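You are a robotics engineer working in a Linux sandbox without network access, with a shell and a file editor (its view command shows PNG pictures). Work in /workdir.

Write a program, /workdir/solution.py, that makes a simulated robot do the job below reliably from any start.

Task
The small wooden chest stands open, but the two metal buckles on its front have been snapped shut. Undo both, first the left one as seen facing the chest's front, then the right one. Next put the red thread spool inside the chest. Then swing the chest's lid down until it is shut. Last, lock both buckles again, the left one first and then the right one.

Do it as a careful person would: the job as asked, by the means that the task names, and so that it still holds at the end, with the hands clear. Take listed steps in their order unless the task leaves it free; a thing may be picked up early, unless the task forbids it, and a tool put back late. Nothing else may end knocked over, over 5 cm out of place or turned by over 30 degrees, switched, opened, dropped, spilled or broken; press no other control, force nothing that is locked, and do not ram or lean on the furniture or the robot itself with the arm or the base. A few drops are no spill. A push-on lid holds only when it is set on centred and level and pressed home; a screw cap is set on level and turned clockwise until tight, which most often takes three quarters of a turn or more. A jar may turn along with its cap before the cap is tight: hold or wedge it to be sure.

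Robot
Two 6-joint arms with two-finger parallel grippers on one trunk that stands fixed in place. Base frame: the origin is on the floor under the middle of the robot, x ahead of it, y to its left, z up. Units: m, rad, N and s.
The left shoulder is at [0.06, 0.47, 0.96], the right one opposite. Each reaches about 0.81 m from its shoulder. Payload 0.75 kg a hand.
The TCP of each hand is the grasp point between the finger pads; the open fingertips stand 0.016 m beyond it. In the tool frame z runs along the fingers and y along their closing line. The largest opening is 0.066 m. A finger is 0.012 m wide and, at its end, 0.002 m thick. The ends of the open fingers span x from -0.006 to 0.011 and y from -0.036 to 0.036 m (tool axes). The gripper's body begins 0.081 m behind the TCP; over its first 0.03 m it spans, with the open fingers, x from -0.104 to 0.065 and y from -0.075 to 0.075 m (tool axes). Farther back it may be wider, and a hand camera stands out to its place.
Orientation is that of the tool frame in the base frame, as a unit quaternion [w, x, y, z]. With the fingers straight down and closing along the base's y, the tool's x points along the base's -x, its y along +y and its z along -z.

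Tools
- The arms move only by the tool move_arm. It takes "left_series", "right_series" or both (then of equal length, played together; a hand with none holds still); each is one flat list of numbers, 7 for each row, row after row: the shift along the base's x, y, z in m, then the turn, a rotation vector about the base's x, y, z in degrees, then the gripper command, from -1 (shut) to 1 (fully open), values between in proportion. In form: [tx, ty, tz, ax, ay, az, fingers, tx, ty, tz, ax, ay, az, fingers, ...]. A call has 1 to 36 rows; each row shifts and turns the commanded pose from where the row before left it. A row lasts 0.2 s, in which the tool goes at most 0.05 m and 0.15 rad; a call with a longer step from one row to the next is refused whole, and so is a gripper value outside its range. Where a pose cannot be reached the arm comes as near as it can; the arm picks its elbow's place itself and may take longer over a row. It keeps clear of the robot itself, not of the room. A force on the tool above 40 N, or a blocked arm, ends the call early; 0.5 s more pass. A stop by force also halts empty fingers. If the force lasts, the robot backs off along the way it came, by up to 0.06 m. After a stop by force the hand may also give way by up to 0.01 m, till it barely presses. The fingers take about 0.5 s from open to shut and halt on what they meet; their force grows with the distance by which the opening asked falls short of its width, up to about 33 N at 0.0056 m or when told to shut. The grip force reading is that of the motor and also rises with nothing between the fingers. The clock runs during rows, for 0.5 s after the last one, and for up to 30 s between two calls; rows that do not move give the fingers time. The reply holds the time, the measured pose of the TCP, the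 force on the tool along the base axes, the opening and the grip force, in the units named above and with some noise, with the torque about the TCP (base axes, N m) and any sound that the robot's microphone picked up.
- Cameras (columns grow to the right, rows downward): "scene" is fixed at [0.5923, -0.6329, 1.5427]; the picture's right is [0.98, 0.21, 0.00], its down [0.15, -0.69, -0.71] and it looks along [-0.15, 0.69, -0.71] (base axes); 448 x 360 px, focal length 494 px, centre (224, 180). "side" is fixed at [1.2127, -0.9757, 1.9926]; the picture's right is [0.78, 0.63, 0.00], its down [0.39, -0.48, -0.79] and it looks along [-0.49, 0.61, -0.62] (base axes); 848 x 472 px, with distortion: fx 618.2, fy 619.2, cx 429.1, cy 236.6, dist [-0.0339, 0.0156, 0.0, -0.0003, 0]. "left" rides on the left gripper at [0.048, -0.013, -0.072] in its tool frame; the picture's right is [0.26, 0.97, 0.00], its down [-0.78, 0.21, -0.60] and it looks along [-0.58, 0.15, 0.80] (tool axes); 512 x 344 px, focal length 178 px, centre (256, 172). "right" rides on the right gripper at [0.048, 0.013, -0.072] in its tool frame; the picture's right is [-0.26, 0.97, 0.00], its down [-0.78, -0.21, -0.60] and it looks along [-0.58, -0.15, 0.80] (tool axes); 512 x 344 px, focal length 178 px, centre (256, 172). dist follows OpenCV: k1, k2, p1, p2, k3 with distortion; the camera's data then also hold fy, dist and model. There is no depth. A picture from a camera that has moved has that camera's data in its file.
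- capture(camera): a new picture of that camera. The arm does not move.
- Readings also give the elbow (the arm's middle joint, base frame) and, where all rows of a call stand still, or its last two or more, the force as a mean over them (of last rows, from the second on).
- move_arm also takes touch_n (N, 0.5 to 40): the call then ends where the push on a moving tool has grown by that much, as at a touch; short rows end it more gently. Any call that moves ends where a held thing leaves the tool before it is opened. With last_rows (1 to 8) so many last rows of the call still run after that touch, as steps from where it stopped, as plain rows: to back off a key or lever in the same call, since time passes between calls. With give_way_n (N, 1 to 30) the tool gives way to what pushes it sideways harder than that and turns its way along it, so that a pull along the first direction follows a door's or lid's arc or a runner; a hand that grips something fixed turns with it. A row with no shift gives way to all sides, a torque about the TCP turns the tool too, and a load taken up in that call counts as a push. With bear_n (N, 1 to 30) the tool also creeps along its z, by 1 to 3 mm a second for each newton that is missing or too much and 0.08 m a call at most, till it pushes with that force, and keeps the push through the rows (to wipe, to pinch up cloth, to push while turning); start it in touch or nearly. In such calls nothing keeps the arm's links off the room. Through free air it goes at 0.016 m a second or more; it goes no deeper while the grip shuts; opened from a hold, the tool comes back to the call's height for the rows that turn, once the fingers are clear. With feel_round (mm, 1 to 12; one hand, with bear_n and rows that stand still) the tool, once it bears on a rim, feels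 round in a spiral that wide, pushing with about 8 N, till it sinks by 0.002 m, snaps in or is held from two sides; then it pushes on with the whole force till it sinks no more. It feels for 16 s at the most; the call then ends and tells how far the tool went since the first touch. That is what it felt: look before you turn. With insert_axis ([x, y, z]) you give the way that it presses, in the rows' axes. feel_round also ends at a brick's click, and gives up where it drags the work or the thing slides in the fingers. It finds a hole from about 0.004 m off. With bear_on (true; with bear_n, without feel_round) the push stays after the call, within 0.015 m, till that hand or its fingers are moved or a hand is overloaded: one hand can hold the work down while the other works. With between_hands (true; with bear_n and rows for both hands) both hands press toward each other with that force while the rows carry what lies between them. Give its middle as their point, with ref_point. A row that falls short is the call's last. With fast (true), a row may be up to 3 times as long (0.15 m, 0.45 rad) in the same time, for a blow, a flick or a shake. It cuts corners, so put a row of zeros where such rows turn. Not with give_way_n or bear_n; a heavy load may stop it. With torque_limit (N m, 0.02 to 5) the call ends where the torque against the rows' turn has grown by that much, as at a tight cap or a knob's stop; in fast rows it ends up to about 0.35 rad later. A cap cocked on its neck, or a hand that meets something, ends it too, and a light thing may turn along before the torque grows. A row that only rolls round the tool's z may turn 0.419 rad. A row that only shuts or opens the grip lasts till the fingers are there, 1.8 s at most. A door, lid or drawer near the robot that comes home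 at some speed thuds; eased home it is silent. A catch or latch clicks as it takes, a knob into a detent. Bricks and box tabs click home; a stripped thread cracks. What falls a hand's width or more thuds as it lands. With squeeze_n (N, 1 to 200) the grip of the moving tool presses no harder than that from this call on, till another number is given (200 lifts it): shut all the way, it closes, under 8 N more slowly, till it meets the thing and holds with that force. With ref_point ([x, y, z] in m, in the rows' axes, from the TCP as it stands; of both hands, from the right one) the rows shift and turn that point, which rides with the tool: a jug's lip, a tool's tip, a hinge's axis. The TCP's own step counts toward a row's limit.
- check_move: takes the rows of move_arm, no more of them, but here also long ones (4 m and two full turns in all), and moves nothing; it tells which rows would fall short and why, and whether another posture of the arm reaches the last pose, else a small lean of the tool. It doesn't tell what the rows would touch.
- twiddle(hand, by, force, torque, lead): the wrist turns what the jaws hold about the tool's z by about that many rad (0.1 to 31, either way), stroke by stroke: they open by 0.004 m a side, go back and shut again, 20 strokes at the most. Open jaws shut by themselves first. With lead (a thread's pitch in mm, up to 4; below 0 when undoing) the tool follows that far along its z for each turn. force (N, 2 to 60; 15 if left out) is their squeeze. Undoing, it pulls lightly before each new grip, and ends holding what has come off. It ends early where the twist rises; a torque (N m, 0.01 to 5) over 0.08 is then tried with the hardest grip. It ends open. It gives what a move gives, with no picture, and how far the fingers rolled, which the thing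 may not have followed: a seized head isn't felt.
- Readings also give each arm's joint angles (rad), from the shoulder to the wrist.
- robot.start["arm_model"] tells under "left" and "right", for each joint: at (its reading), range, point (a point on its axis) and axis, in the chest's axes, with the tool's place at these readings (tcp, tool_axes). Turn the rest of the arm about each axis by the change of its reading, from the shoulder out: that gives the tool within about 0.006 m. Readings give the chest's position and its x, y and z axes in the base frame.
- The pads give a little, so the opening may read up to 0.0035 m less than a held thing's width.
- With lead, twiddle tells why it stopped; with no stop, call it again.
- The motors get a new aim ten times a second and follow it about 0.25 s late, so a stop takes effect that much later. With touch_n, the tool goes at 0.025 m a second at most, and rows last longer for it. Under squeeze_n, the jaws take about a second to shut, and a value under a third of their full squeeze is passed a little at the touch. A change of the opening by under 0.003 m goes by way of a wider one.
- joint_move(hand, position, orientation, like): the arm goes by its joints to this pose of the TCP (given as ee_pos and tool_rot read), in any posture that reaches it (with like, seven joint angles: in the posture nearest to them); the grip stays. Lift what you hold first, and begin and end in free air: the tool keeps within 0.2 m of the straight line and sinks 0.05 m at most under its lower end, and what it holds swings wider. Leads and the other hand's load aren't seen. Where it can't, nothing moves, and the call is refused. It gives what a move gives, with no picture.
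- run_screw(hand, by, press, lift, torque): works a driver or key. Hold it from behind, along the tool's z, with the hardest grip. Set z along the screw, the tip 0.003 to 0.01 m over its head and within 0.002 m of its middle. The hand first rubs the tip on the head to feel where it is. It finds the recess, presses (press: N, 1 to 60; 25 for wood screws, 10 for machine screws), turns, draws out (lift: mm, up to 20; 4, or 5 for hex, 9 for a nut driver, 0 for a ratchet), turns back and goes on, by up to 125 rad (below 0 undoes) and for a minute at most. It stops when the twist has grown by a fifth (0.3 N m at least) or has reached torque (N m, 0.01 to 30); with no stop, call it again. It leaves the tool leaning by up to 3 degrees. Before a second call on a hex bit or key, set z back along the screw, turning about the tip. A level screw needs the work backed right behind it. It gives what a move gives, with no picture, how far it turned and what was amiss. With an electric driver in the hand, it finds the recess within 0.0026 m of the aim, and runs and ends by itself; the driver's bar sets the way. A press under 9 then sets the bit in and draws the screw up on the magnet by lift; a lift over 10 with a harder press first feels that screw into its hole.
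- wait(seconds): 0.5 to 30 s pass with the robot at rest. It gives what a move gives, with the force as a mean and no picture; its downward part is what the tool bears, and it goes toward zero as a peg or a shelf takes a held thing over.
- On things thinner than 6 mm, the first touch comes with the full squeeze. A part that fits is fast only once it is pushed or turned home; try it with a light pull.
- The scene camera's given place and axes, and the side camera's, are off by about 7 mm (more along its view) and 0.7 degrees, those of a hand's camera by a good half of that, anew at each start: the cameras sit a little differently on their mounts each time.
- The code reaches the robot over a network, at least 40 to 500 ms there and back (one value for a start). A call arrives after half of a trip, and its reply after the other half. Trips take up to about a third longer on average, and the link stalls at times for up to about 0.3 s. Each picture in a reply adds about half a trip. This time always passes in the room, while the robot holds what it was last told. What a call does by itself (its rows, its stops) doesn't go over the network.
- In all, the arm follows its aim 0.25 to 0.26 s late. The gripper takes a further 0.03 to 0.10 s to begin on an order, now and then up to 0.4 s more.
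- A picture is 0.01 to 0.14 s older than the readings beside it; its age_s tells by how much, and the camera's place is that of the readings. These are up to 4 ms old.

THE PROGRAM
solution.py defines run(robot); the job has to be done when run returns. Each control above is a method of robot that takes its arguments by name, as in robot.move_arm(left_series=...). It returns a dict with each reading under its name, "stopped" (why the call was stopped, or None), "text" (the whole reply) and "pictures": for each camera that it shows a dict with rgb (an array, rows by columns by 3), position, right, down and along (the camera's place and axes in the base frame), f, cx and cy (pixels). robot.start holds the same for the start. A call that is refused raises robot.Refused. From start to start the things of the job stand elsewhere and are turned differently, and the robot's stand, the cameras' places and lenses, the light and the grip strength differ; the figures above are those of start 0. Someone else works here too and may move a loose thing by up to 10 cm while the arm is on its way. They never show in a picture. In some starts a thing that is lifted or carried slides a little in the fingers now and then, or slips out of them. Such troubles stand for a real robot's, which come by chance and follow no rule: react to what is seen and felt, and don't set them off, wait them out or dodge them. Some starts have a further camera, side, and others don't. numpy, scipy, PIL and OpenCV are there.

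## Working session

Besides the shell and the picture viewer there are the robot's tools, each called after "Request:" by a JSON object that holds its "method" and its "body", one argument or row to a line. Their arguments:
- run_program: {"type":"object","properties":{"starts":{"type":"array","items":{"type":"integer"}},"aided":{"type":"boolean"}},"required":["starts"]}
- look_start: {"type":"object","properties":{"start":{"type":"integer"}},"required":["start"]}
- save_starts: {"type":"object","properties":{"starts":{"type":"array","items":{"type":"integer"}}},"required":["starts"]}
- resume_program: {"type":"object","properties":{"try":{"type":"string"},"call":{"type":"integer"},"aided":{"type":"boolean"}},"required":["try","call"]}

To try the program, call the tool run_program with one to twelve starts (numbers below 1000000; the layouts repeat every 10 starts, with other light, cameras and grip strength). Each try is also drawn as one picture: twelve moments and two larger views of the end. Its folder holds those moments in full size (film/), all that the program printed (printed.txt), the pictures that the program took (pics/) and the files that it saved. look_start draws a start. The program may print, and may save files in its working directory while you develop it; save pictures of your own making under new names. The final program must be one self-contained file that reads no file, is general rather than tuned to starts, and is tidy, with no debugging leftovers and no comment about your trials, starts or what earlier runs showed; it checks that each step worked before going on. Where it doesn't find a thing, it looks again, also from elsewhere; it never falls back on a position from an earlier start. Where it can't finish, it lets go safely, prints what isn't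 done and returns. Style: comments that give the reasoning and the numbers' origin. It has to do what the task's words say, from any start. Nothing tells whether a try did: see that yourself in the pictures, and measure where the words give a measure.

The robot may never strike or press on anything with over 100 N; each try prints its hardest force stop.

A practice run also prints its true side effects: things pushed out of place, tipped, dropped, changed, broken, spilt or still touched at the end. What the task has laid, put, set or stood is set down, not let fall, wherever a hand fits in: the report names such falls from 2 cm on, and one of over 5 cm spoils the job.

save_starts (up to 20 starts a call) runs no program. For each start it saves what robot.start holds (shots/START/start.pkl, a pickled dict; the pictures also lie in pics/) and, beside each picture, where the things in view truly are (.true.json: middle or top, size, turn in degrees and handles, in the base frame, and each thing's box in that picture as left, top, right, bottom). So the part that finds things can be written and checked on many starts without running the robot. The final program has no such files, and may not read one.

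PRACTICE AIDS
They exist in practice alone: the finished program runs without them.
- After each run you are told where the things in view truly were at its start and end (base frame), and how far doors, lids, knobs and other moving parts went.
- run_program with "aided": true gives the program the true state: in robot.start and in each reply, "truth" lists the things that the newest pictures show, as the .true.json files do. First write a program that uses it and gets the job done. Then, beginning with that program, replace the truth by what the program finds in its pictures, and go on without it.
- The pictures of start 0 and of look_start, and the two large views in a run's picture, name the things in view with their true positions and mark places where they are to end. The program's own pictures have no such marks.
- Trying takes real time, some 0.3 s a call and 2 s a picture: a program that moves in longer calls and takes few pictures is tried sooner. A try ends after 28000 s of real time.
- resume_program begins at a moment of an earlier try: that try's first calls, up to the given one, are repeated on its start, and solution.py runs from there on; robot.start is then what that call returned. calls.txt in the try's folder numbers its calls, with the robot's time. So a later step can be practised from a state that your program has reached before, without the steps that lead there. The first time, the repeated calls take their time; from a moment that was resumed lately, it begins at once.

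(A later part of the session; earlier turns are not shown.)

View /workdir/pics/m.png

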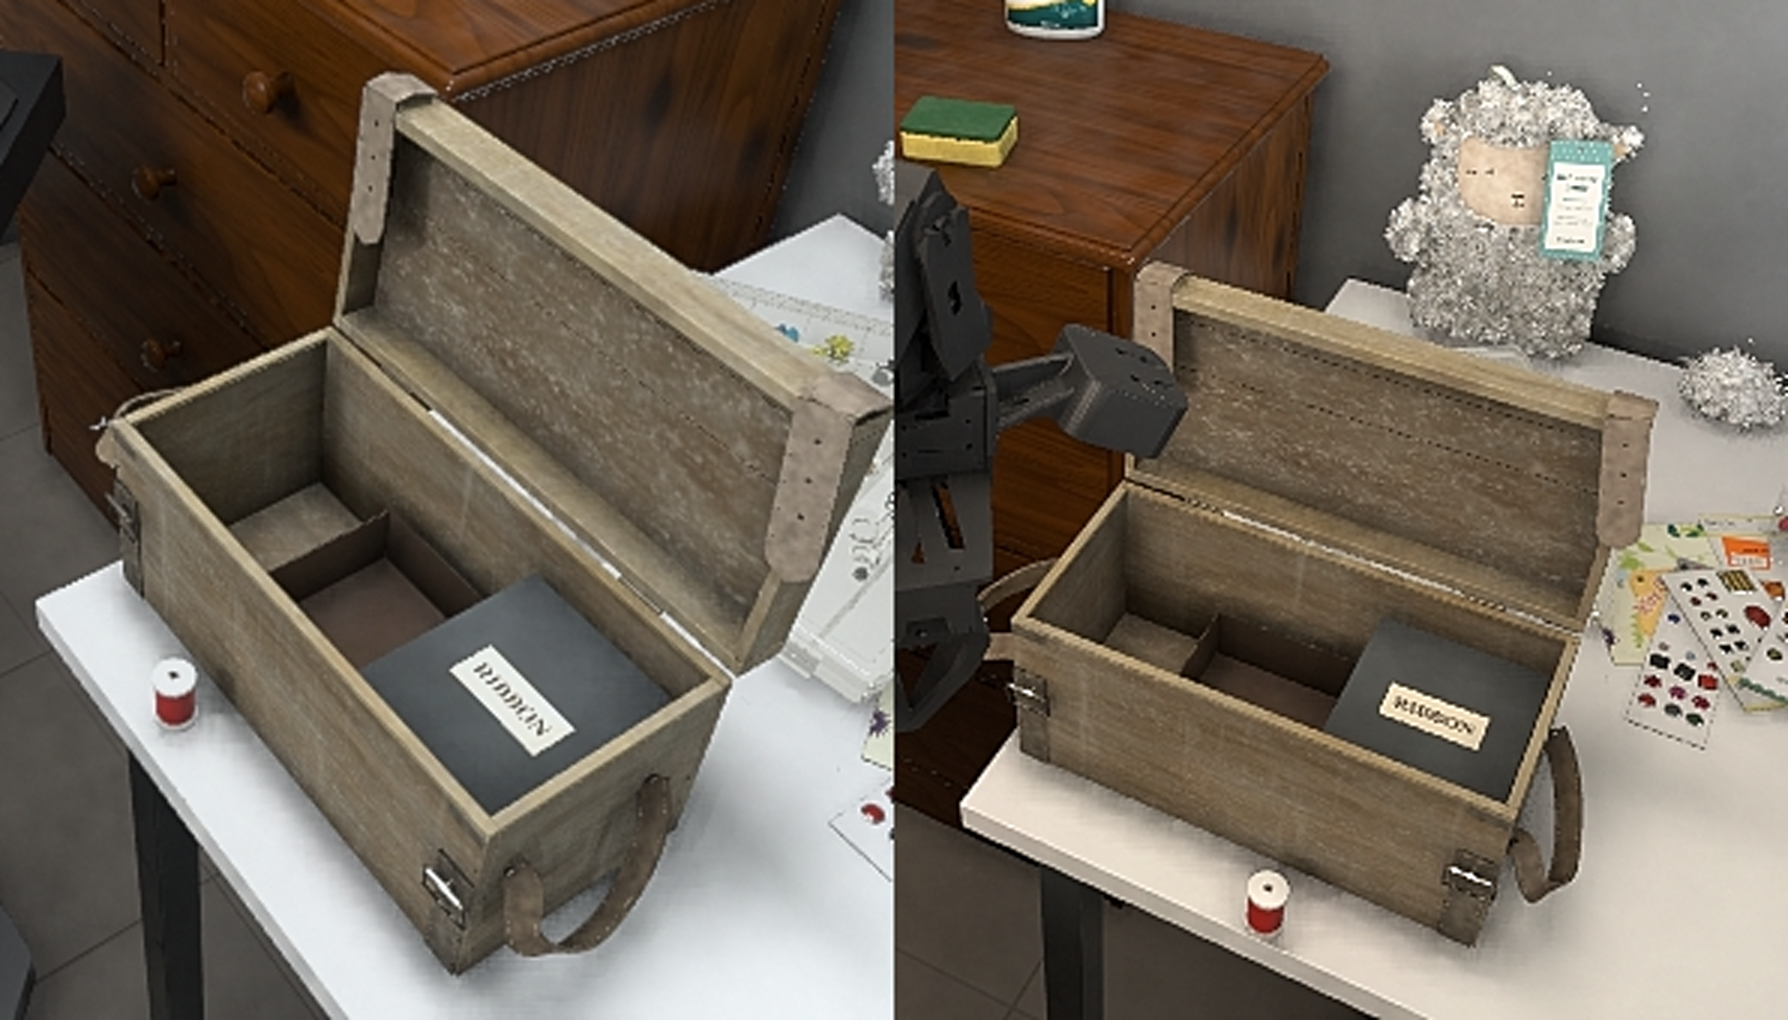

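View /workdir/pics/m2.png

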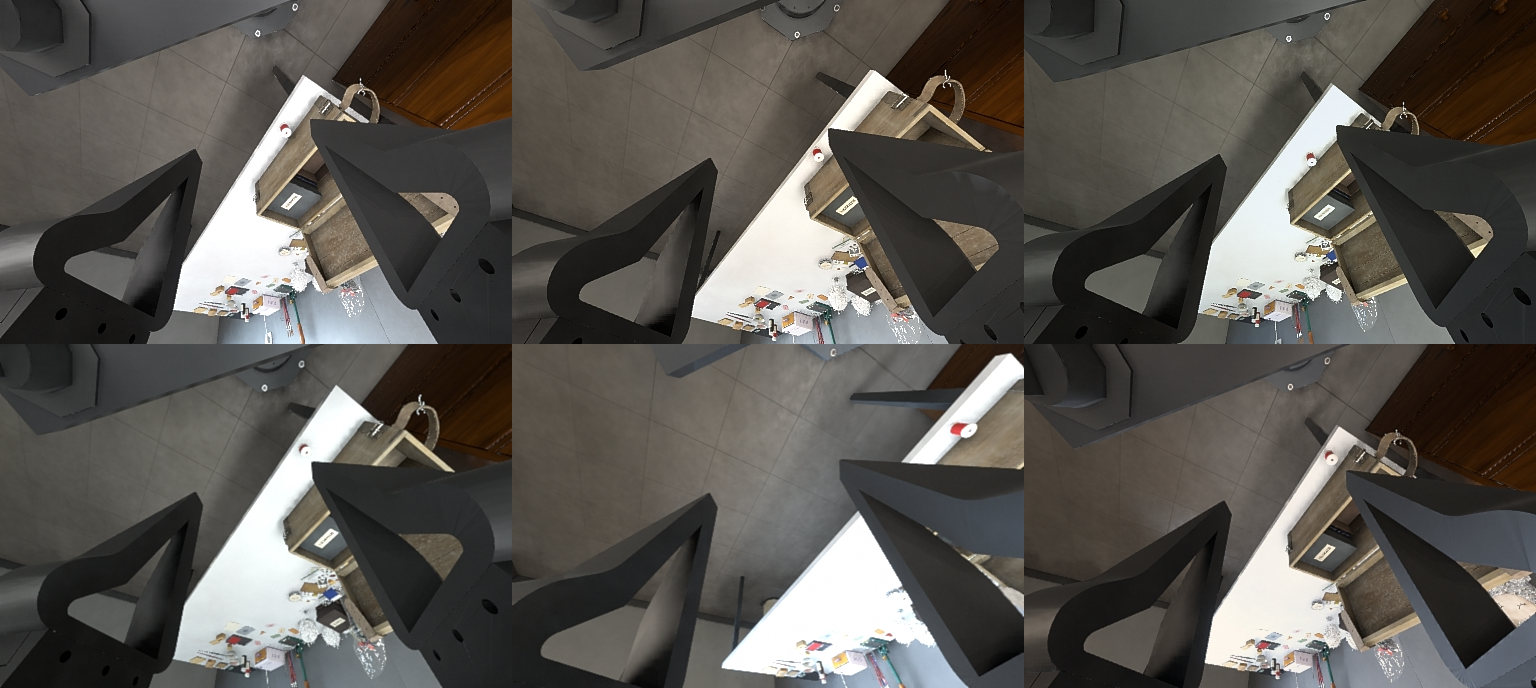

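```bash
mkdir -p /workdir/dev && cd /workdir/dev && cat > kin.py <<'EOF'
import numpy as np
from scipy.spatial.transform import Rotation as Rot
def rv(v): return Rot.from_rotvec(v).as_matrix()
class Kin:
    def __init__(s, m, chest=(0,0,0.96)):
        idx=[0,1,3,4,5,6]
        s.idx=idx
        s.at=np.array(m['at'])[idx]; s.rng=np.array(m['range'])[idx]
        s.pt=np.array(m['point'])[idx]+chest; s.ax=np.array(m['axis'])[idx]
        s.ax/=np.linalg.norm(s.ax,axis=1)[:,None]
        s.tcp=np.array(m['tcp'])+chest; s.R=np.array(m['tool_axes']).T
    def fk(s,q,full=False):
        R=np.eye(3);t=np.zeros(3);P=[];A=[]
        for i in range(6):
            P.append(R@s.pt[i]+t);A.append(R@s.ax[i])
            Ri=rv(s.ax[i]*(q[i]-s.at[i]))
            t=t+R@(s.pt[i]-Ri@s.pt[i]);R=R@Ri
        p=R@s.tcp+t;Rt=R@s.R
        if full: return p,Rt,np.array(P),np.array(A)
        return p,Rt
    def jac(s,q):
        p,R,P,A=s.fk(q,True)
        return np.vstack([np.cross(A,p-P).T,A.T])
    def ik(s,p,R,q0):
        q=np.array(q0,float)
        for it in range(200):
            pp,RR=s.fk(q)
            e=np.r_[p-pp,Rot.from_matrix(R@RR.T).as_rotvec()]
            if np.linalg.norm(e)<1e-5: break
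            J=s.jac(q)
            dq=J.T@np.linalg.solve(J@J.T+1e-4*np.eye(6),e)
            n=np.abs(dq).max()
            q=np.clip(q+dq*min(1,0.2/n),s.rng[:,0],s.rng[:,1])
        return q,np.linalg.norm(e)
def chestR(yaw):
    c,s=np.cos(yaw),np.sin(yaw); return np.array([[c,-s,0],[s,c,0],[0,0,1.]])
def toolR(pitch,yaw=0,roll=0):
    # chest frame: u right, v into the chest, w up. pitch = below horizontal
    p=np.radians(pitch)
    z=np.array([0,np.cos(p),-np.sin(p)]);y=np.array([-1.,0,0]);x=np.cross(y,z)
    return rv([0,0,np.radians(yaw)])@np.c_[x,y,z]@rv([0,0,np.radians(roll)])
EOF
cat > t1.py <<'EOF'
from kin import *
import pickle
np.set_printoptions(precision=3,suppress=True,linewidth=150)
s=pickle.load(open('../shots/0/start.pkl','rb'))
K=Kin(s['arm_model']['right'])
print(K.fk(K.at), toolR(90))
for c in [(0.565,-0.029),(0.601,0.007),(0.495,0.042),(0.532,0.081)]:
  C=chestR(np.radians(-45));o=np.r_[c,0.76]
  for u in (-0.166,0.166):
    for pitch in (0,20,45,70,90):
        p=o+C@np.array([u,-0.11,0.09])
        q,e=K.ik(p,C@toolR(pitch),K.at)
        P=K.fk(q,True)[2]
        print(c,u,pitch,q,round(e,4),'elbow',P[2],'wrist',P[4])
EOF
python3 t1.py
```

```text
(array([ 0.259, -0.132,  1.185]), array([[-1.   , -0.001, -0.006],
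       [-0.001,  1.   , -0.011],
       [ 0.006, -0.011, -1.   ]])) [[ 0. -1.  0.]
 [-1.  0.  0.]
 [-0.  0. -1.]]
(0.565, -0.029) -0.166 0 [ 1.11   0.807  1.919 -2.789  1.177  3.001] 0.0 elbow [ 0.175 -0.239  1.125] wrist [ 0.229 -0.131  0.85 ]
(0.565, -0.029) -0.166 20 [ 1.1    0.627  1.928 -2.658  0.676  2.863] 0.0 elbow [ 0.162 -0.27   1.168] wrist [ 0.237 -0.122  0.918]
(0.565, -0.029) -0.166 45 [ 1.067  0.545  1.731 -1.104  0.221  1.295] 0.0 elbow [ 0.16  -0.289  1.186] wrist [ 0.27  -0.089  0.991]
(0.565, -0.029) -0.166 70 [ 1.027  0.662  1.329 -0.112  0.815  0.304] 0.0 elbow [ 0.18  -0.272  1.16 ] wrist [ 0.322 -0.038  1.038]
(0.565, -0.029) -0.166 90 [0.998 0.922 0.795 0.    1.424 0.212] 0.0 elbow [ 0.209 -0.239  1.094] wrist [0.37  0.011 1.05 ]
(0.565, -0.029) 0.166 0 [ 0.254  0.863  1.754 -0.597 -1.124  0.284] 0.0 elbow [ 0.318 -0.403  1.11 ] wrist [ 0.463 -0.365  0.85 ]
(0.565, -0.029) 0.166 20 [ 0.268  0.698  1.763  2.305  0.676 -2.622] 0.0 elbow [ 0.29  -0.407  1.152] wrist [ 0.472 -0.357  0.918]
(0.565, -0.029) 0.166 45 [ 0.317  0.631  1.566  1.002  0.388 -1.311] 0.0 elbow [ 0.274 -0.4    1.167] wrist [ 0.505 -0.324  0.991]
(0.565, -0.029) 0.166 70 [ 0.379  0.764  1.138  0.17   0.924 -0.489] 0.0 elbow [ 0.293 -0.377  1.135] wrist [ 0.556 -0.272  1.038]
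(0.565, -0.029) 0.166 90 [ 0.424  1.154  0.341 -0.     1.647 -0.362] 0.0 elbow [ 0.332 -0.347  1.027] wrist [ 0.605 -0.224  1.05 ]
(0.601, 0.007) -0.166 0 [ 1.072  0.881  1.705 -2.808  1.04   2.967] 0.0 elbow [ 0.189 -0.234  1.105] wrist [ 0.265 -0.095  0.85 ]
(0.601, 0.007) -0.166 20 [ 1.064  0.723  1.707 -2.63   0.556  2.794] 0.0 elbow [ 0.178 -0.257  1.146] wrist [ 0.273 -0.086  0.918]
(0.601, 0.007) -0.166 45 [ 1.037  0.675  1.482 -0.694  0.279  0.854] 0.0 elbow [ 0.179 -0.269  1.157] wrist [ 0.306 -0.053  0.991]
(0.601, 0.007) -0.166 70 [ 1.005  0.849  0.977 -0.09   0.977  0.256] 0.0 elbow [ 0.202 -0.247  1.113] wrist [ 0.358 -0.002  1.038]
(0.601, 0.007) -0.166 90 [0.981 1.137 0.386 0.    1.614 0.194] 0.0274 elbow [ 0.225 -0.223  1.032] wrist [0.392 0.026 1.047]
(0.601, 0.007) 0.166 0 [ 0.31   0.945  1.539 -0.577 -0.996  0.339] 0.0 elbow [ 0.325 -0.385  1.087] wrist [ 0.499 -0.329  0.85 ]
(0.601, 0.007) 0.166 20 [ 0.321  0.798  1.541  2.247  0.569 -2.503] 0.0 elbow [ 0.303 -0.389  1.127] wrist [ 0.508 -0.321  0.918]
(0.601, 0.007) 0.166 45 [ 0.362  0.765  1.305  0.749  0.441 -1.009] 0.0 elbow [ 0.295 -0.381  1.135] wrist [ 0.541 -0.288  0.991]
(0.601, 0.007) 0.166 70 [ 0.413  0.991  0.703  0.138  1.125 -0.412] 0.0 elbow [ 0.32  -0.356  1.075] wrist [ 0.592 -0.236  1.038]
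(0.601, 0.007) 0.166 90 [ 0.452  1.128  0.328 -0.     1.636 -0.334] 0.0719 elbow [ 0.327 -0.341  1.035] wrist [ 0.595 -0.21   1.069]
(0.495, 0.042) -0.166 0 [ 1.335  0.872  1.73  -2.521  1.117  2.838] 0.0 elbow [ 0.123 -0.21   1.107] wrist [ 0.159 -0.06   0.85 ]
(0.495, 0.042) -0.166 20 [ 1.32   0.709  1.739 -2.269  0.675  2.592] 0.0 elbow [ 0.12  -0.237  1.149] wrist [ 0.167 -0.051  0.918]
(0.495, 0.042) -0.166 45 [ 1.27   0.644  1.541 -0.986  0.406  1.302] 0.0 elbow [ 0.127 -0.252  1.164] wrist [ 0.2   -0.018  0.991]
(0.495, 0.042) -0.166 70 [ 1.207  0.781  1.107 -0.174  0.941  0.501] 0.0 elbow [ 0.15  -0.233  1.131] wrist [0.252 0.033 1.038]
(0.495, 0.042) -0.166 90 [1.16  1.222 0.161 0.    1.737 0.374] 0.0024 elbow [ 0.181 -0.193  1.007] wrist [0.298 0.077 1.063]
(0.495, 0.042) 0.166 0 [ 0.483  0.779  1.99  -3.054  1.176  3.054] 0.3941 elbow [ 0.284 -0.352  1.132] wrist [ 0.381 -0.302  0.852]
(0.495, 0.042) 0.166 20 [ 0.494  0.623  1.936 -0.447 -0.674  0.255] 0.0 elbow [ 0.257 -0.364  1.169] wrist [ 0.402 -0.286  0.918]
(0.495, 0.042) 0.166 45 [ 0.525  0.54   1.74   1.101  0.206 -1.28 ] 0.0 elbow [ 0.238 -0.367  1.187] wrist [ 0.435 -0.253  0.991]
(0.495, 0.042) 0.166 70 [ 0.562  0.657  1.338  0.105  0.809 -0.284] 0.0 elbow [ 0.255 -0.347  1.161] wrist [ 0.486 -0.201  1.038]
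(0.495, 0.042) 0.166 90 [ 0.588  0.916  0.808 -0.     1.418 -0.198] 0.0 elbow [ 0.288 -0.318  1.096] wrist [ 0.535 -0.153  1.05 ]
(0.532, 0.081) -0.166 0 [ 1.278  0.962  1.497 -2.536  0.98   2.774] 0.0 elbow [ 0.141 -0.202  1.083] wrist [ 0.196 -0.021  0.85 ]
(0.532, 0.081) -0.166 20 [ 1.266  0.818  1.498 -2.196  0.565  2.453] 0.0 elbow [ 0.138 -0.222  1.122] wrist [ 0.204 -0.012  0.918]
(0.532, 0.081) -0.166 45 [ 1.224  0.79   1.257 -0.73   0.467  0.994] 0.0 elbow [ 0.147 -0.23   1.129] wrist [0.237 0.021 0.991]
(0.532, 0.081) -0.166 70 [ 1.172  1.044  0.599 -0.14   1.178  0.418] 0.0 elbow [ 0.172 -0.203  1.059] wrist [0.289 0.072 1.038]
(0.532, 0.081) -0.166 90 [1.132 1.135 0.235 0.    1.678 0.346] 0.1265 elbow [ 0.186 -0.201  1.033] wrist [0.311 0.065 1.093]
(0.532, 0.081) 0.166 0 [ 0.524  0.859  1.756 -3.054  1.023  3.054] 0.345 elbow [ 0.29  -0.337  1.111] wrist [ 0.421 -0.261  0.852]
(0.532, 0.081) 0.166 20 [ 0.532  0.725  1.704 -0.47  -0.547  0.32 ] 0.0 elbow [ 0.27  -0.347  1.145] wrist [ 0.439 -0.247  0.918]
(0.532, 0.081) 0.166 45 [ 0.556  0.677  1.477  0.649  0.269 -0.796] 0.0 elbow [ 0.259 -0.346  1.156] wrist [ 0.472 -0.214  0.991]
(0.532, 0.081) 0.166 70 [ 0.586  0.855  0.966  0.082  0.98  -0.234] 0.0 elbow [ 0.281 -0.323  1.112] wrist [ 0.523 -0.162  1.038]
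(0.532, 0.081) 0.166 90 [ 0.608  1.142  0.257 -0.     1.68  -0.179] 0.0956 elbow [ 0.304 -0.3    1.031] wrist [ 0.547 -0.131  1.082]
```

```bash
cd /workdir/dev && grep -o '{"name": "notions[^}]*}' ../shots/8/pics/*.true.json | head -2; cat > lib0.py <<'EOF'
import pickle
np.set_printoptions(precision=4,suppress=True,linewidth=160)
def quatR(q): return Rot.from_quat([q[1],q[2],q[3],q[0]]).as_matrix()
class Bot:
    def __init__(s,robot):
        s.r=robot; s.last=robot.start; s.cmd={}; s.grip={'left':1.,'right':1.}; s.log=[]
        for h in ('left','right'): s.cmd[h]=s.pose(h)
    def pose(s,h='right'):
        return np.array(s.last[h+'_ee_pos']),quatR(s.last[h+'_tool_rot'])
    def rows(s,h,path,step=0.04,turn=0.12):
        p0,R0=s.cmd[h];rows=[]
        for p,R,g in path:
            d=p-p0;w=Rot.from_matrix(R@R0.T).as_rotvec()
            n=max(1,int(np.ceil(max(np.linalg.norm(d)/step,np.linalg.norm(w)/turn))))
            rows+=[[*(d/n),*np.degrees(w/n),g]]*n
            p0,R0=p,R
        return rows
    def go(s,p,R,g=None,h='right',step=0.04,turn=0.12,**kw):
        g=s.grip[h] if g is None else g
        return s.path([(p,R,g)],h,step,turn,**kw)
    def path(s,path,h='right',step=0.04,turn=0.12,**kw):
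        rows=s.rows(h,path,step,turn)
        for i in range(0,len(rows),36):
            s.last=s.r.move_arm(**{h+'_series':[float(x) for r in rows[i:i+36] for x in r]},**kw)
            if s.last['stopped']: break
        s.cmd[h]=path[-1][:2]; s.grip[h]=path[-1][2]
        if s.last['stopped']:
            print('STOP',s.last['stopped']); s.cmd[h]=s.pose(h)
        return s.last
    def keep(s,tag,rep=None):
        rep=rep or s.last
        s.log.append((tag,{k:v for k,v in rep.items()}))
    def dump(s): pickle.dump(s.log,open('log.pkl','wb'))
def truth(rep):
    t=rep.get('truth')
    if isinstance(t,dict): t=t['things']
    return {x['name']:x for x in t}
EOF
cat > e1.py <<'EOF'
def run(robot):
    b=Bot(robot); T=truth(robot.start)
    C=chestR(np.radians(T['wooden chest']['yaw'])); o=np.r_[T['wooden chest']['centre'][:2],0.76]
    W=lambda *a:o+C@np.array(a)
    first=True
    for tag,pos,pitch,yaw in [('a',(-0.1,-0.2,0.3),65,0),('b',(-0.166,-0.16,0.16),65,0),('c',(-0.166,-0.125,0.11),65,0),('d',(-0.166,-0.115,0.08),65,0),('d2',(-0.166,-0.115,0.08),55,0),
           ('e',(-0.1,-0.16,0.16),65,0),('f',(0.0,-0.16,0.16),65,0),('g',(0.166,-0.16,0.16),65,0),('h',(0.166,-0.115,0.08),65,0),('i',(0.2,-0.115,0.08),65,30),('j',(0.22,-0.11,0.08),65,60)]:
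        r=b.go(W(*pos),C@toolR(pitch,yaw))
        if first: print(r['text'],list(r),list(r['pictures'])); first=False
        p,R=b.pose()
        print(tag,r['time_s'],'err',p-b.cmd['right'][0],np.degrees(Rot.from_matrix(R@b.cmd['right'][1].T).as_rotvec()),r['right_wrist_force'],list(r['pictures']))
        b.keep(tag)
    c=robot.capture(camera='right'); print(list(c),c['text']); b.keep('cap',c)
    b.dump()
EOF
cat kin.py lib0.py e1.py > ../solution.py
```

```text
../shots/8/pics/000_left.true.json:{"name": "notions box lid", "centre": [0.571, -0.033, 0.863], "size": [0.128, 0.15, 0.018], "yaw": -45.0, "tilt": 0, "foot_top_z": [0.854, 0.872], "box": [164, 158, 214, 210]}
../shots/8/pics/000_right.true.json:{"name": "notions box lid", "centre": [0.571, -0.033, 0.863], "size": [0.128, 0.15, 0.018], "yaw": -45.0, "tilt": 0, "foot_top_z": [0.854, 0.872], "box": [285, 146, 338, 196]}
```

Request:
{"method": "run_program", "body": {
  "starts": [0],
  "aided": true
}}

```text
start 0: the program ran to its end; ended at 18 s after 12 calls; force stops 0; side effects: none; picture: runs/002_start0/film.png
truly, at the start (base frame, m): left chest buckle middle [0.382, 0.023, 0.842], turned to 170.0 degrees (shut 170.0, open 0.0); right chest buckle middle [0.617, -0.212, 0.842], turned to 170.0 degrees (shut 170.0, open 0.0); thread spool middle [0.439, -0.073, 0.781], turned -19.0 degrees; wooden chest middle [0.565, -0.029, 0.833], turned -45.0 degrees; chest lid middle [0.65, 0.056, 0.992], turned to 95.0 degrees (shut 0.0, open 95.0); sponge middle [0.46, 0.544, 1.029]; water jug middle [0.346, 0.714, 1.085], turned 155.0 degrees; top right pine drawer middle [0.525, 0.592, 0.872], slid to 0.0 (shut 0.0, open 0.3); left lid strap middle [0.52, 0.154, 1.039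], turned to 88.0 degrees (shut 0.0, open -100.0); kettle switch middle [0.227, 0.881, 1.051], turned to 0.0 degrees (shut 0.0, open 14.0); left chest handle middle [0.391, 0.109, 0.845], turned to -0.2 degrees (shut -50.0, open 78.0); spray bottle trigger middle [0.582, 0.8, 1.238], turned to -0.0 degrees (shut 0.0, open 20.0)
truly, at the end (base frame, m): left chest buckle middle [0.382, 0.023, 0.842], turned to 170.0 degrees (shut 170.0, open 0.0); right chest buckle middle [0.617, -0.212, 0.842], turned to 170.0 degrees (shut 170.0, open 0.0); thread spool middle [0.439, -0.073, 0.781], turned -19.0 degrees; wooden chest middle [0.565, -0.029, 0.833], turned -45.0 degrees; chest lid middle [0.65, 0.056, 0.992], turned to 95.0 degrees (shut 0.0, open 95.0); right chest handle middle [0.692, -0.192, 0.829], turned to -50.0 degrees (shut -50.0, open 78.0); notions box lid middle [0.641, -0.104, 0.811], turned -45.0 degrees; notions box lid middle [0.641, -0.104, 0.863], turned -45.0 degrees; sponge middle [0.46, 0.544, 1.029]; water jug middle [0.346, 0.714, 1.085], turned 155.0 degrees; notions box middle [0.548, -0.01, 0.793], turned -45.0 degrees; right lid strap middle [0.758, -0.084, 1.04], turned to 88.0 degrees (shut 0.0, open -100.0); charm organiser right clip middle [0.823, 0.033, 0.788], turned to -0.0 degrees (shut 0.0, open 100.0); flower brad card middle [0.94, -0.022, 0.764], turned -45.0 degrees; top right pine drawer middle [0.525, 0.592, 0.872], slid to 0.0 (shut 0.0, open 0.3); left lid strap middle [0.52, 0.154, 1.039], turned to 88.0 degrees (shut 0.0, open -100.0)
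truly, parts that move: left chest buckle turns from 170 (shut) to 0 (open) degrees: 170 at the start, 170 to 170 on the way, 170 at the end; right chest buckle turns from 170 (shut) to 0 (open) degrees: 170 at the start, 170 to 170 on the way, 170 at the end; chest lid turns from 0 (shut) to 95 (open) degrees: 95 at the start, 95 to 95 on the way, 95 at the end; top right pine drawer slides from 0 (shut) to 300 (open) mm: 0 at the start, 0 to 0 on the way, 0 at the end; left lid strap turns from 0 (shut) to -100 (open) degrees: 88 at the start, 88 to 88 on the way, 88 at the end; kettle switch turns from 0 (shut) to 14 (open) degrees: 0 at the start, 0 to 0 on the way, 0 at the end; left chest handle turns from -50 (shut) to 78 (open) degrees: -0.2 at the start, -0.2 to -0.2 on the way, -0.2 at the end; spray bottle trigger turns from 0 (shut) to 20 (open) degrees: -0 at the start, -0 to -0 on the way, -0 at the end
time_s: 2.3
left_ee_pos: [0.3004, 0.4705, 1.1584]
left_tool_rot: [-0.003, 0.001, 1.0, 0.0]
left_wrist_force: [-1.2, 1.2, -1.5]
left_torque: [-0.08, -0.25, -0.04]
left_finger_gap: 0.0657
left_grasp_force: 0.0
left_joint angles: [-0.002, -0.337, 0.0, 1.583, 0.0, 1.901, -0.005]
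left_elbow: [0.0159, 0.4676, 1.2627]
right_ee_pos: [0.3524, -0.1009, 1.0511]
right_tool_rot: [0.183, -0.376, 0.905, 0.08]
right_wrist_force: [10.3, 15.0, 5.2]
right_torque: [-0.31, 0.2, 0.02]
right_finger_gap: 0.0659
right_grasp_force: 0.1
right_joint angles: [0.92, 0.115, 0.0, 1.508, -0.049, 1.119, 0.145]
right_elbow: [0.1168, -0.3966, 1.2494]
right joints allow a turn about the tool's z of: [2.793, -3.142]
chest position: [-0.0001, 0.0, 0.96]
chest axes: [[1.0, 0.0, 0.0], [0.0, 1.0, 0.0], [0.0, 0.0, 1.0]] ['stopped', 'text', 'time_s', 'left_ee_pos', 'left_tool_rot', 'left_wrist_force', 'left_torque', 'left_finger_gap', 'left_grasp_force', 'left_joint angles', 'left_elbow', 'right_ee_pos', 'right_tool_rot', 'right_wrist_force', 'right_torque', 'right_finger_gap', 'right_grasp_force', 'right_joint angles', 'right_elbow', "right joints allow a turn about the tool's z of", 'chest position', 'chest axes', 'truth', 'pictures'] []
a 2.3 err [-0.0005 -0.0012 -0.0089] [-1.1018  1.6787  0.2137] [10.3, 15.0, 5.2] []
b 3.9 err [-0.001  -0.0058  0.0039] [0.5019 0.5673 0.2088] [2.0, 2.3, 5.6] []
c 5.1 err [-0.0066 -0.0093 -0.002 ] [-0.3562  1.1127  0.1783] [-8.3, -13.6, 1.3] []
d 6.1 err [-0.0065 -0.009  -0.0018] [-0.4355  1.1745  0.4373] [-9.2, -14.3, 2.8] []
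d2 7.5 err [-0.0026 -0.0089 -0.0178] [-1.5617  1.7619  0.1564] [9.2, 16.0, -6.1] []
e 9.0 err [-0.0034 -0.0029 -0.0135] [-0.4784  1.2781  0.4469] [7.5, 11.0, -3.3] []
f 10.3 err [-0.0041 -0.0035 -0.012 ] [-0.4523  1.7995  0.4877] [4.0, 4.9, -4.8] []
g 12.1 err [-0.0056 -0.004  -0.0025] [0.462  1.1826 0.3624] [-18.1, -5.5, -2.4] []
h 13.5 err [-0.0084 -0.0072 -0.0031] [0.2023 1.6805 0.6166] [-18.1, -6.6, 2.7] []
i 15.4 err [-0.0065 -0.0043 -0.0034] [0.0544 1.4563 0.1804] [-27.1, -5.7, 0.7] []
j 17.2 err [-0.0146 -0.0016 -0.0186] [-0.4284  3.2226 -6.7947] [17.7, 3.4, -2.2] []
['stopped', 'text', 'taken', 'truth', 'pictures'] taken
```

```bash
cd /workdir/dev && cat >> lib0.py <<'EOF'
def snap(b,tag,cam='right'):
    c=b.r.capture(camera=cam); d=dict(b.last); d['pictures']=c['pictures']; d['truth']=c.get('truth'); b.log.append((tag,d)); return c['pictures'][cam]
EOF
cat > e1.py <<'EOF'
def run(robot):
    b=Bot(robot); T=truth(robot.start)
    C=chestR(np.radians(T['wooden chest']['yaw'])); o=np.r_[T['wooden chest']['centre'][:2],0.76]
    W=lambda *a:o+C@np.array(a)
    first=True
    for tag,pos,pitch,yaw in [('a',(-0.1,-0.2,0.3),65,0),('in',(-0.05,-0.03,0.25),75,0),('a2',(-0.1,-0.2,0.3),65,0),('b',(-0.166,-0.16,0.16),65,0),('c',(-0.166,-0.115,0.11),65,0),('d',(-0.166,-0.105,0.08),65,0),('d2',(-0.166,-0.105,0.08),50,0),
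           ('e',(-0.1,-0.16,0.16),65,0),('f',(0.0,-0.16,0.16),65,0),('g',(0.166,-0.16,0.16),65,0),('h',(0.166,-0.105,0.08),65,0),('i',(0.2,-0.105,0.08),65,30),('j',(0.2,-0.105,0.08),50,45)]:
        r=b.go(W(*pos),C@toolR(pitch,yaw))
        p,R=b.pose()
        print(tag,r['time_s'],'err',p-b.cmd['right'][0],np.degrees(Rot.from_matrix(R@b.cmd['right'][1].T).as_rotvec()),r['right_wrist_force'],list(r['pictures']))
        snap(b,tag)
        if tag in('d','h'): snap(b,tag+'s','scene');snap(b,tag+'s2','side')
    b.dump()
EOF
cat kin.py lib0.py e1.py > ../solution.py
cat > mont.py <<'EOF'
import sys,pickle,cv2,numpy as np,glob
def load(run): return pickle.load(open(glob.glob(f'/workdir/runs/{run}*/**/log.pkl',recursive=True)[0],'rb'))
def tile(ims,n,path='/workdir/pics/m.png'):
    h=max(i.shape[0] for i in ims);w=max(i.shape[1] for i in ims)
    ims=[np.pad(i,((0,h-i.shape[0]),(0,w-i.shape[1]),(0,0))) for i in ims]
    while len(ims)%n: ims.append(ims[0]*0)
    cv2.imwrite(path,np.vstack([np.hstack(ims[i:i+n]) for i in range(0,len(ims),n)]))
if __name__=='__main__':
    L=load(sys.argv[1]); n=int(sys.argv[2]); sc=float(sys.argv[3]); tags=sys.argv[4:]
    ims=[]
    for tag,d in L:
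        if tags and tag not in tags: continue
        for c,p in d['pictures'].items():
            im=p['rgb'][:,:,::-1]
            if c in('right','left'): im=im[::-1,::-1]
            elif not tags: continue
            im=cv2.resize(im,None,fx=sc,fy=sc,interpolation=cv2.INTER_CUBIC)
            cv2.putText(im,tag,(5,20),0,0.7,(0,255,255),2); ims.append(im)
    tile(ims,n)
EOF
```

```text
(no output)
```

Request:
{"method": "run_program", "body": {
  "starts": [0],
  "aided": true
}}

```text
start 0: the program ran to its end; ended at 28 s after 30 calls; force stops 0; side effects: none; picture: runs/003_start0/film.png
truly, at the start (base frame, m): left chest buckle middle [0.382, 0.023, 0.842], turned to 170.0 degrees (shut 170.0, open 0.0); right chest buckle middle [0.617, -0.212, 0.842], turned to 170.0 degrees (shut 170.0, open 0.0); thread spool middle [0.439, -0.073, 0.781], turned -19.0 degrees; wooden chest middle [0.565, -0.029, 0.833], turned -45.0 degrees; chest lid middle [0.65, 0.056, 0.992], turned to 95.0 degrees (shut 0.0, open 95.0); sponge middle [0.46, 0.544, 1.029]; water jug middle [0.346, 0.714, 1.085], turned 155.0 degrees; top right pine drawer middle [0.525, 0.592, 0.872], slid to 0.0 (shut 0.0, open 0.3); left lid strap middle [0.52, 0.154, 1.039], turned to 88.0 degrees (shut 0.0, open -100.0); kettle switch middle [0.227, 0.881, 1.051], turned to 0.0 degrees (shut 0.0, open 14.0); left chest handle middle [0.391, 0.109, 0.845], turned to -0.2 degrees (shut -50.0, open 78.0); spray bottle trigger middle [0.582, 0.8, 1.238], turned to -0.0 degrees (shut 0.0, open 20.0)
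truly, at the end (base frame, m): left chest buckle middle [0.382, 0.023, 0.842], turned to 170.0 degrees (shut 170.0, open 0.0); right chest buckle middle [0.617, -0.212, 0.842], turned to 170.0 degrees (shut 170.0, open 0.0); thread spool middle [0.439, -0.073, 0.781], turned -19.0 degrees; wooden chest middle [0.565, -0.029, 0.833], turned -45.0 degrees; chest lid middle [0.65, 0.056, 0.992], turned to 95.0 degrees (shut 0.0, open 95.0); right chest handle middle [0.692, -0.192, 0.829], turned to -50.0 degrees (shut -50.0, open 78.0); notions box lid middle [0.641, -0.104, 0.863], turned -45.0 degrees; notions box lid middle [0.641, -0.104, 0.811], turned -45.0 degrees; sponge middle [0.46, 0.544, 1.029]; water jug middle [0.346, 0.714, 1.085], turned 155.0 degrees; notions box middle [0.548, -0.01, 0.793], turned -45.0 degrees; right lid strap middle [0.758, -0.084, 1.04], turned to 88.0 degrees (shut 0.0, open -100.0); charm organiser right clip middle [0.823, 0.033, 0.788], turned to -0.0 degrees (shut 0.0, open 100.0); top right pine drawer middle [0.525, 0.592, 0.872], slid to 0.0 (shut 0.0, open 0.3); left lid strap middle [0.52, 0.154, 1.039], turned to 88.0 degrees (shut 0.0, open -100.0); flower brad card middle [0.94, -0.022, 0.764], turned -45.0 degrees
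truly, parts that move: left chest buckle turns from 170 (shut) to 0 (open) degrees: 170 at the start, 170 to 170 on the way, 170 at the end; right chest buckle turns from 170 (shut) to 0 (open) degrees: 170 at the start, 170 to 170 on the way, 170 at the end; chest lid turns from 0 (shut) to 95 (open) degrees: 95 at the start, 95 to 95 on the way, 95 at the end; top right pine drawer slides from 0 (shut) to 300 (open) mm: 0 at the start, 0 to 0 on the way, 0 at the end; left lid strap turns from 0 (shut) to -100 (open) degrees: 88 at the start, 88 to 88 on the way, 88 at the end; kettle switch turns from 0 (shut) to 14 (open) degrees: 0 at the start, 0 to 0 on the way, 0 at the end; left chest handle turns from -50 (shut) to 78 (open) degrees: -0.2 at the start, -0.2 to -0.2 on the way, -0.2 at the end; spray bottle trigger turns from 0 (shut) to 20 (open) degrees: -0 at the start, -0 to -0 on the way, -0 at the end
a 2.3 err [-0.0005 -0.0012 -0.0089] [-1.1018  1.6787  0.2137] [10.3, 15.0, 5.2] []
in 4.5 err [-0.0293 -0.0178 -0.0017] [ 0.5358  0.5569 -0.094 ] [-7.0, -6.8, -1.7] []
a2 6.9 err [-0.0248 -0.016  -0.0018] [0.3131 0.7316 0.2049] [10.2, 11.6, 7.2] []
b 8.9 err [-0.0268 -0.0196  0.0138] [ 1.7533 -0.5693  0.1446] [2.4, 2.5, 5.6] []
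c 10.5 err [-0.0312 -0.0227  0.007 ] [ 0.9242 -0.1592  0.2509] [-8.3, -12.3, 1.8] []
d 11.9 err [-0.0315 -0.0225  0.0064] [ 0.9913 -0.1583  0.5235] [-8.1, -14.0, 2.5] []
d2 14.5 err [-0.0275 -0.0222 -0.0074] [-0.0228  0.5331 -0.1352] [6.6, 14.3, -7.8] []
e 16.4 err [-0.0301 -0.0199 -0.008 ] [0.2182 0.1808 0.4737] [-1.1, -1.9, -9.5] []
f 18.1 err [-0.0305 -0.0169 -0.0025] [0.9744 0.4672 0.5739] [9.4, 8.1, -2.2] []
g 20.4 err [-0.0312 -0.0179  0.0066] [ 1.7852 -0.1924  0.4256] [-16.4, -4.9, -2.3] []
h 22.1 err [-0.0331 -0.0214  0.0056] [1.629  0.3482 0.7027] [-15.4, -6.1, 2.6] []
i 25.2 err [-0.0311 -0.0183  0.0059] [1.9734 1.1431 0.0651] [-22.7, -4.6, -0.4] []
j 27.3 err [-0.0305 -0.0185  0.0057] [1.4059 1.9102 0.4366] [-24.3, -1.7, 2.0] []
```

```bash
cd /workdir/dev && ls ../runs/ ../runs/003*/ && python3 mont.py 003 3 1.2 a in b c d d2 e f g h i j
```

```text
../runs/:
002_start0
003_start0

../runs/003_start0/:
calls.txt
film
film.png
log.pkl
pics
printed.txt
solution.py
```

View /workdir/pics/m.png

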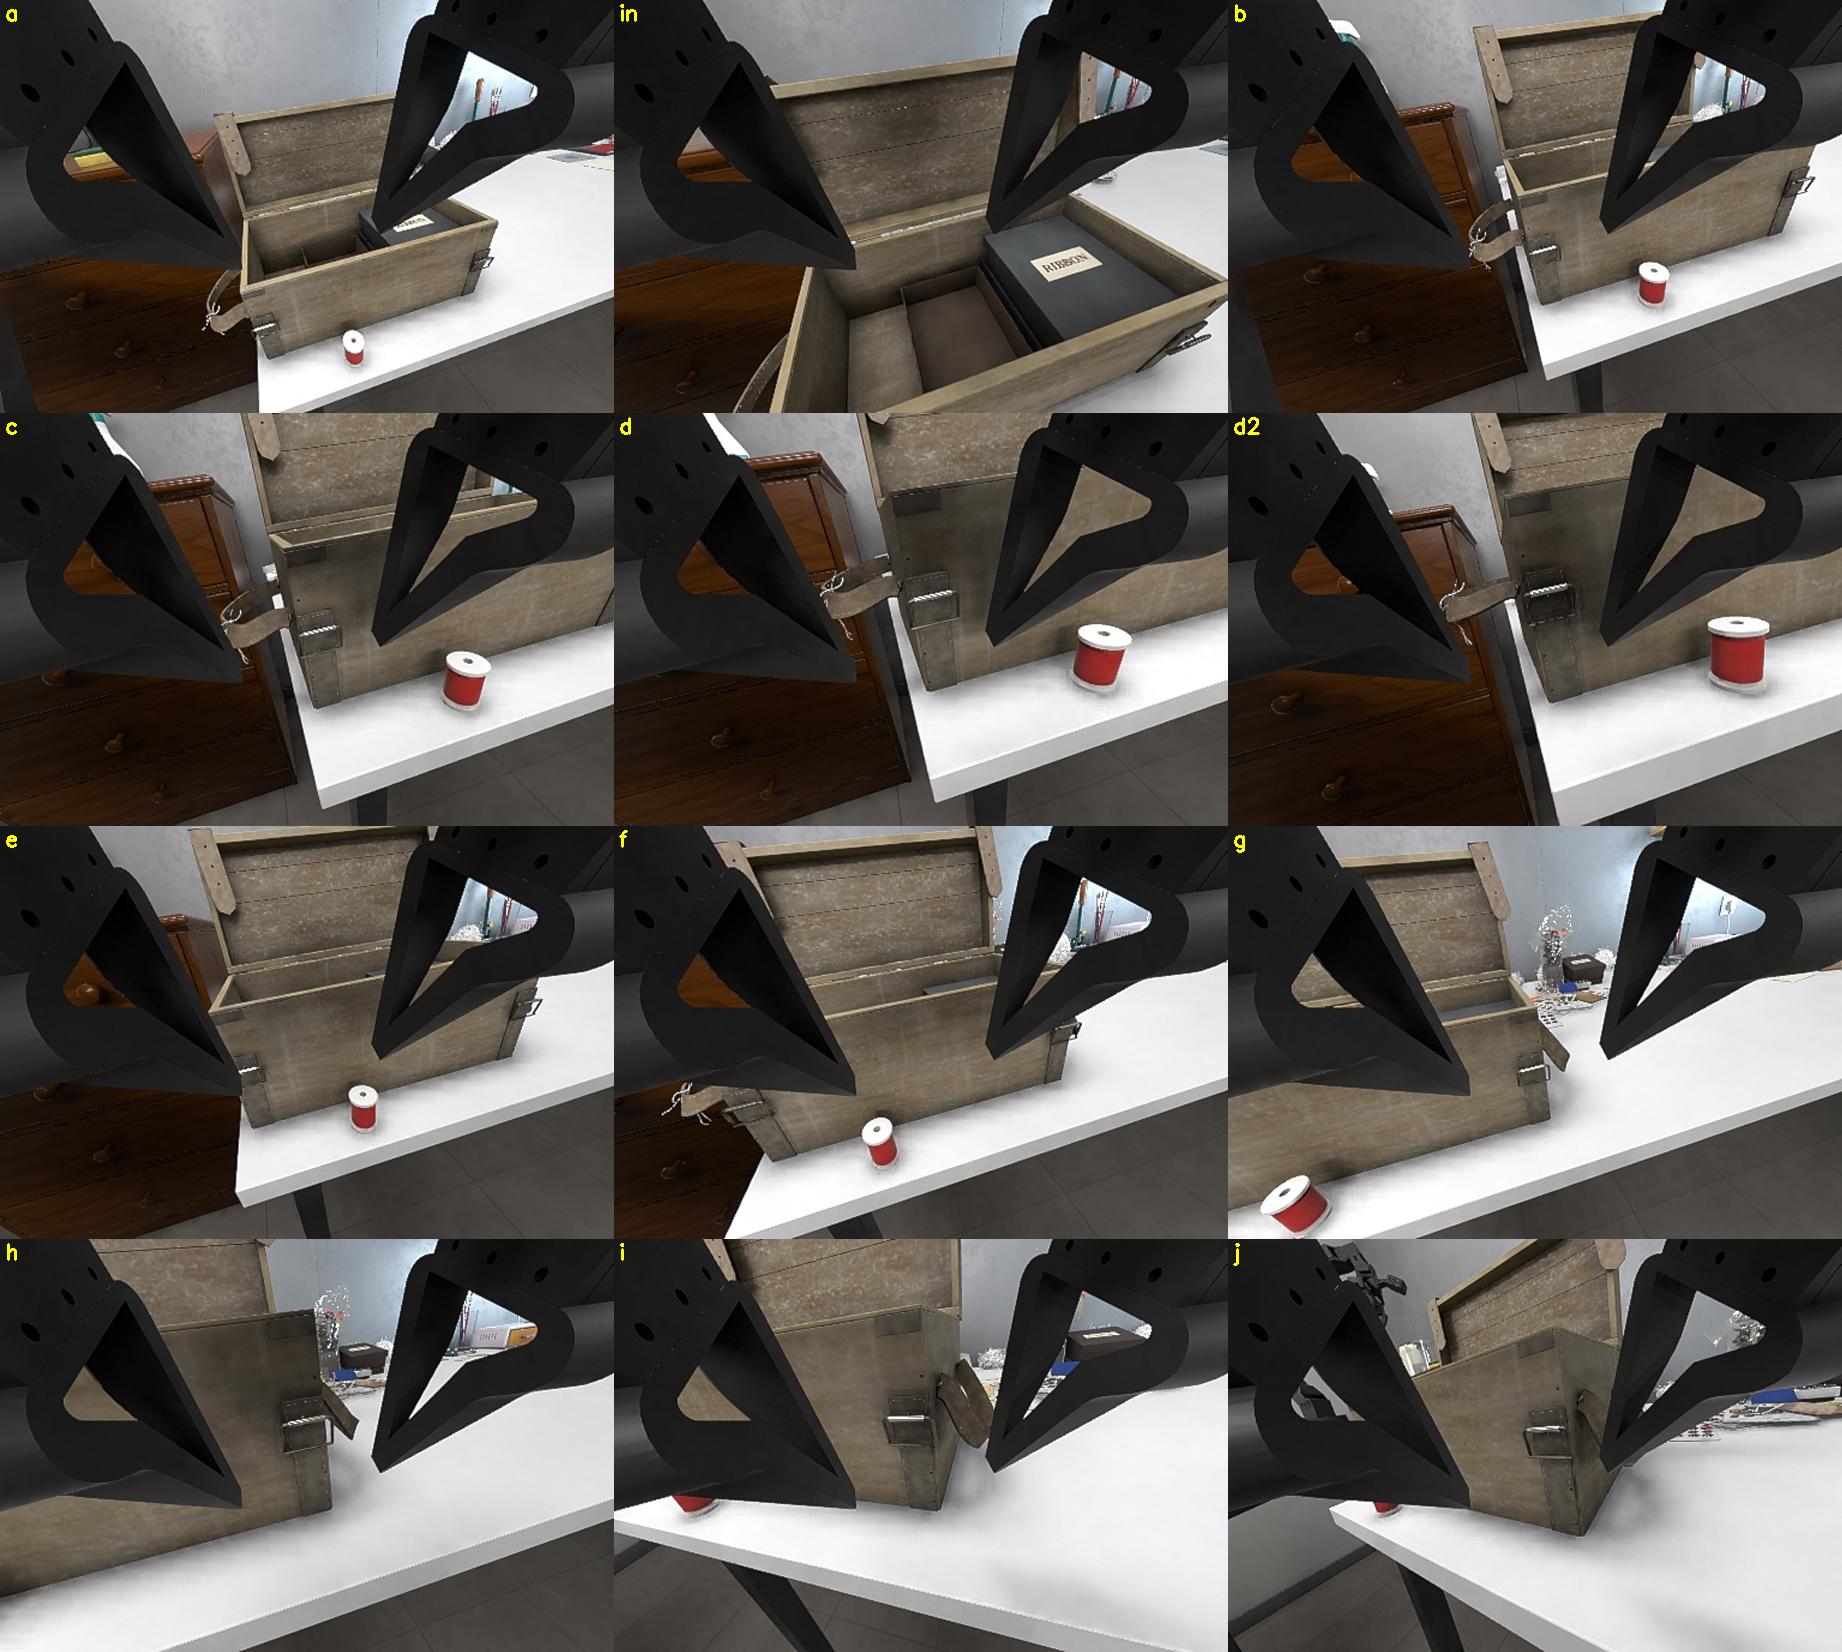

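```bash
cd /workdir/dev && cat ../runs/003*/calls.txt | cut -c1-250 | head; python3 -c "
from mont import *
L=dict(load('003'))
ims=[]
for tag,(x,y) in [('in',(470,280)),('d',(265,160)),('d2',(265,160)),('h',(255,160)),('i',(245,160)),('j',(268,168)),('b',(470,152)),('f',(110,240))]:
    im=L[tag]['pictures']['right']['rgb'][::-1,::-1,::-1][y-40:y+40,x-40:x+40]
    im=(255*(im/255.)**0.7).astype('uint8')
    ims.append(cv2.resize(im,None,fx=6,fy=6,interpolation=cv2.INTER_CUBIC))
tile(ims,4)
"
```

```text
1 2.3 s move_arm
2 2.6 s capture
3 4.5 s move_arm
4 4.8 s capture
5 6.9 s move_arm
6 7.2 s capture
7 8.9 s move_arm
8 9.2 s capture
9 10.5 s move_arm
10 10.7 s capture
```

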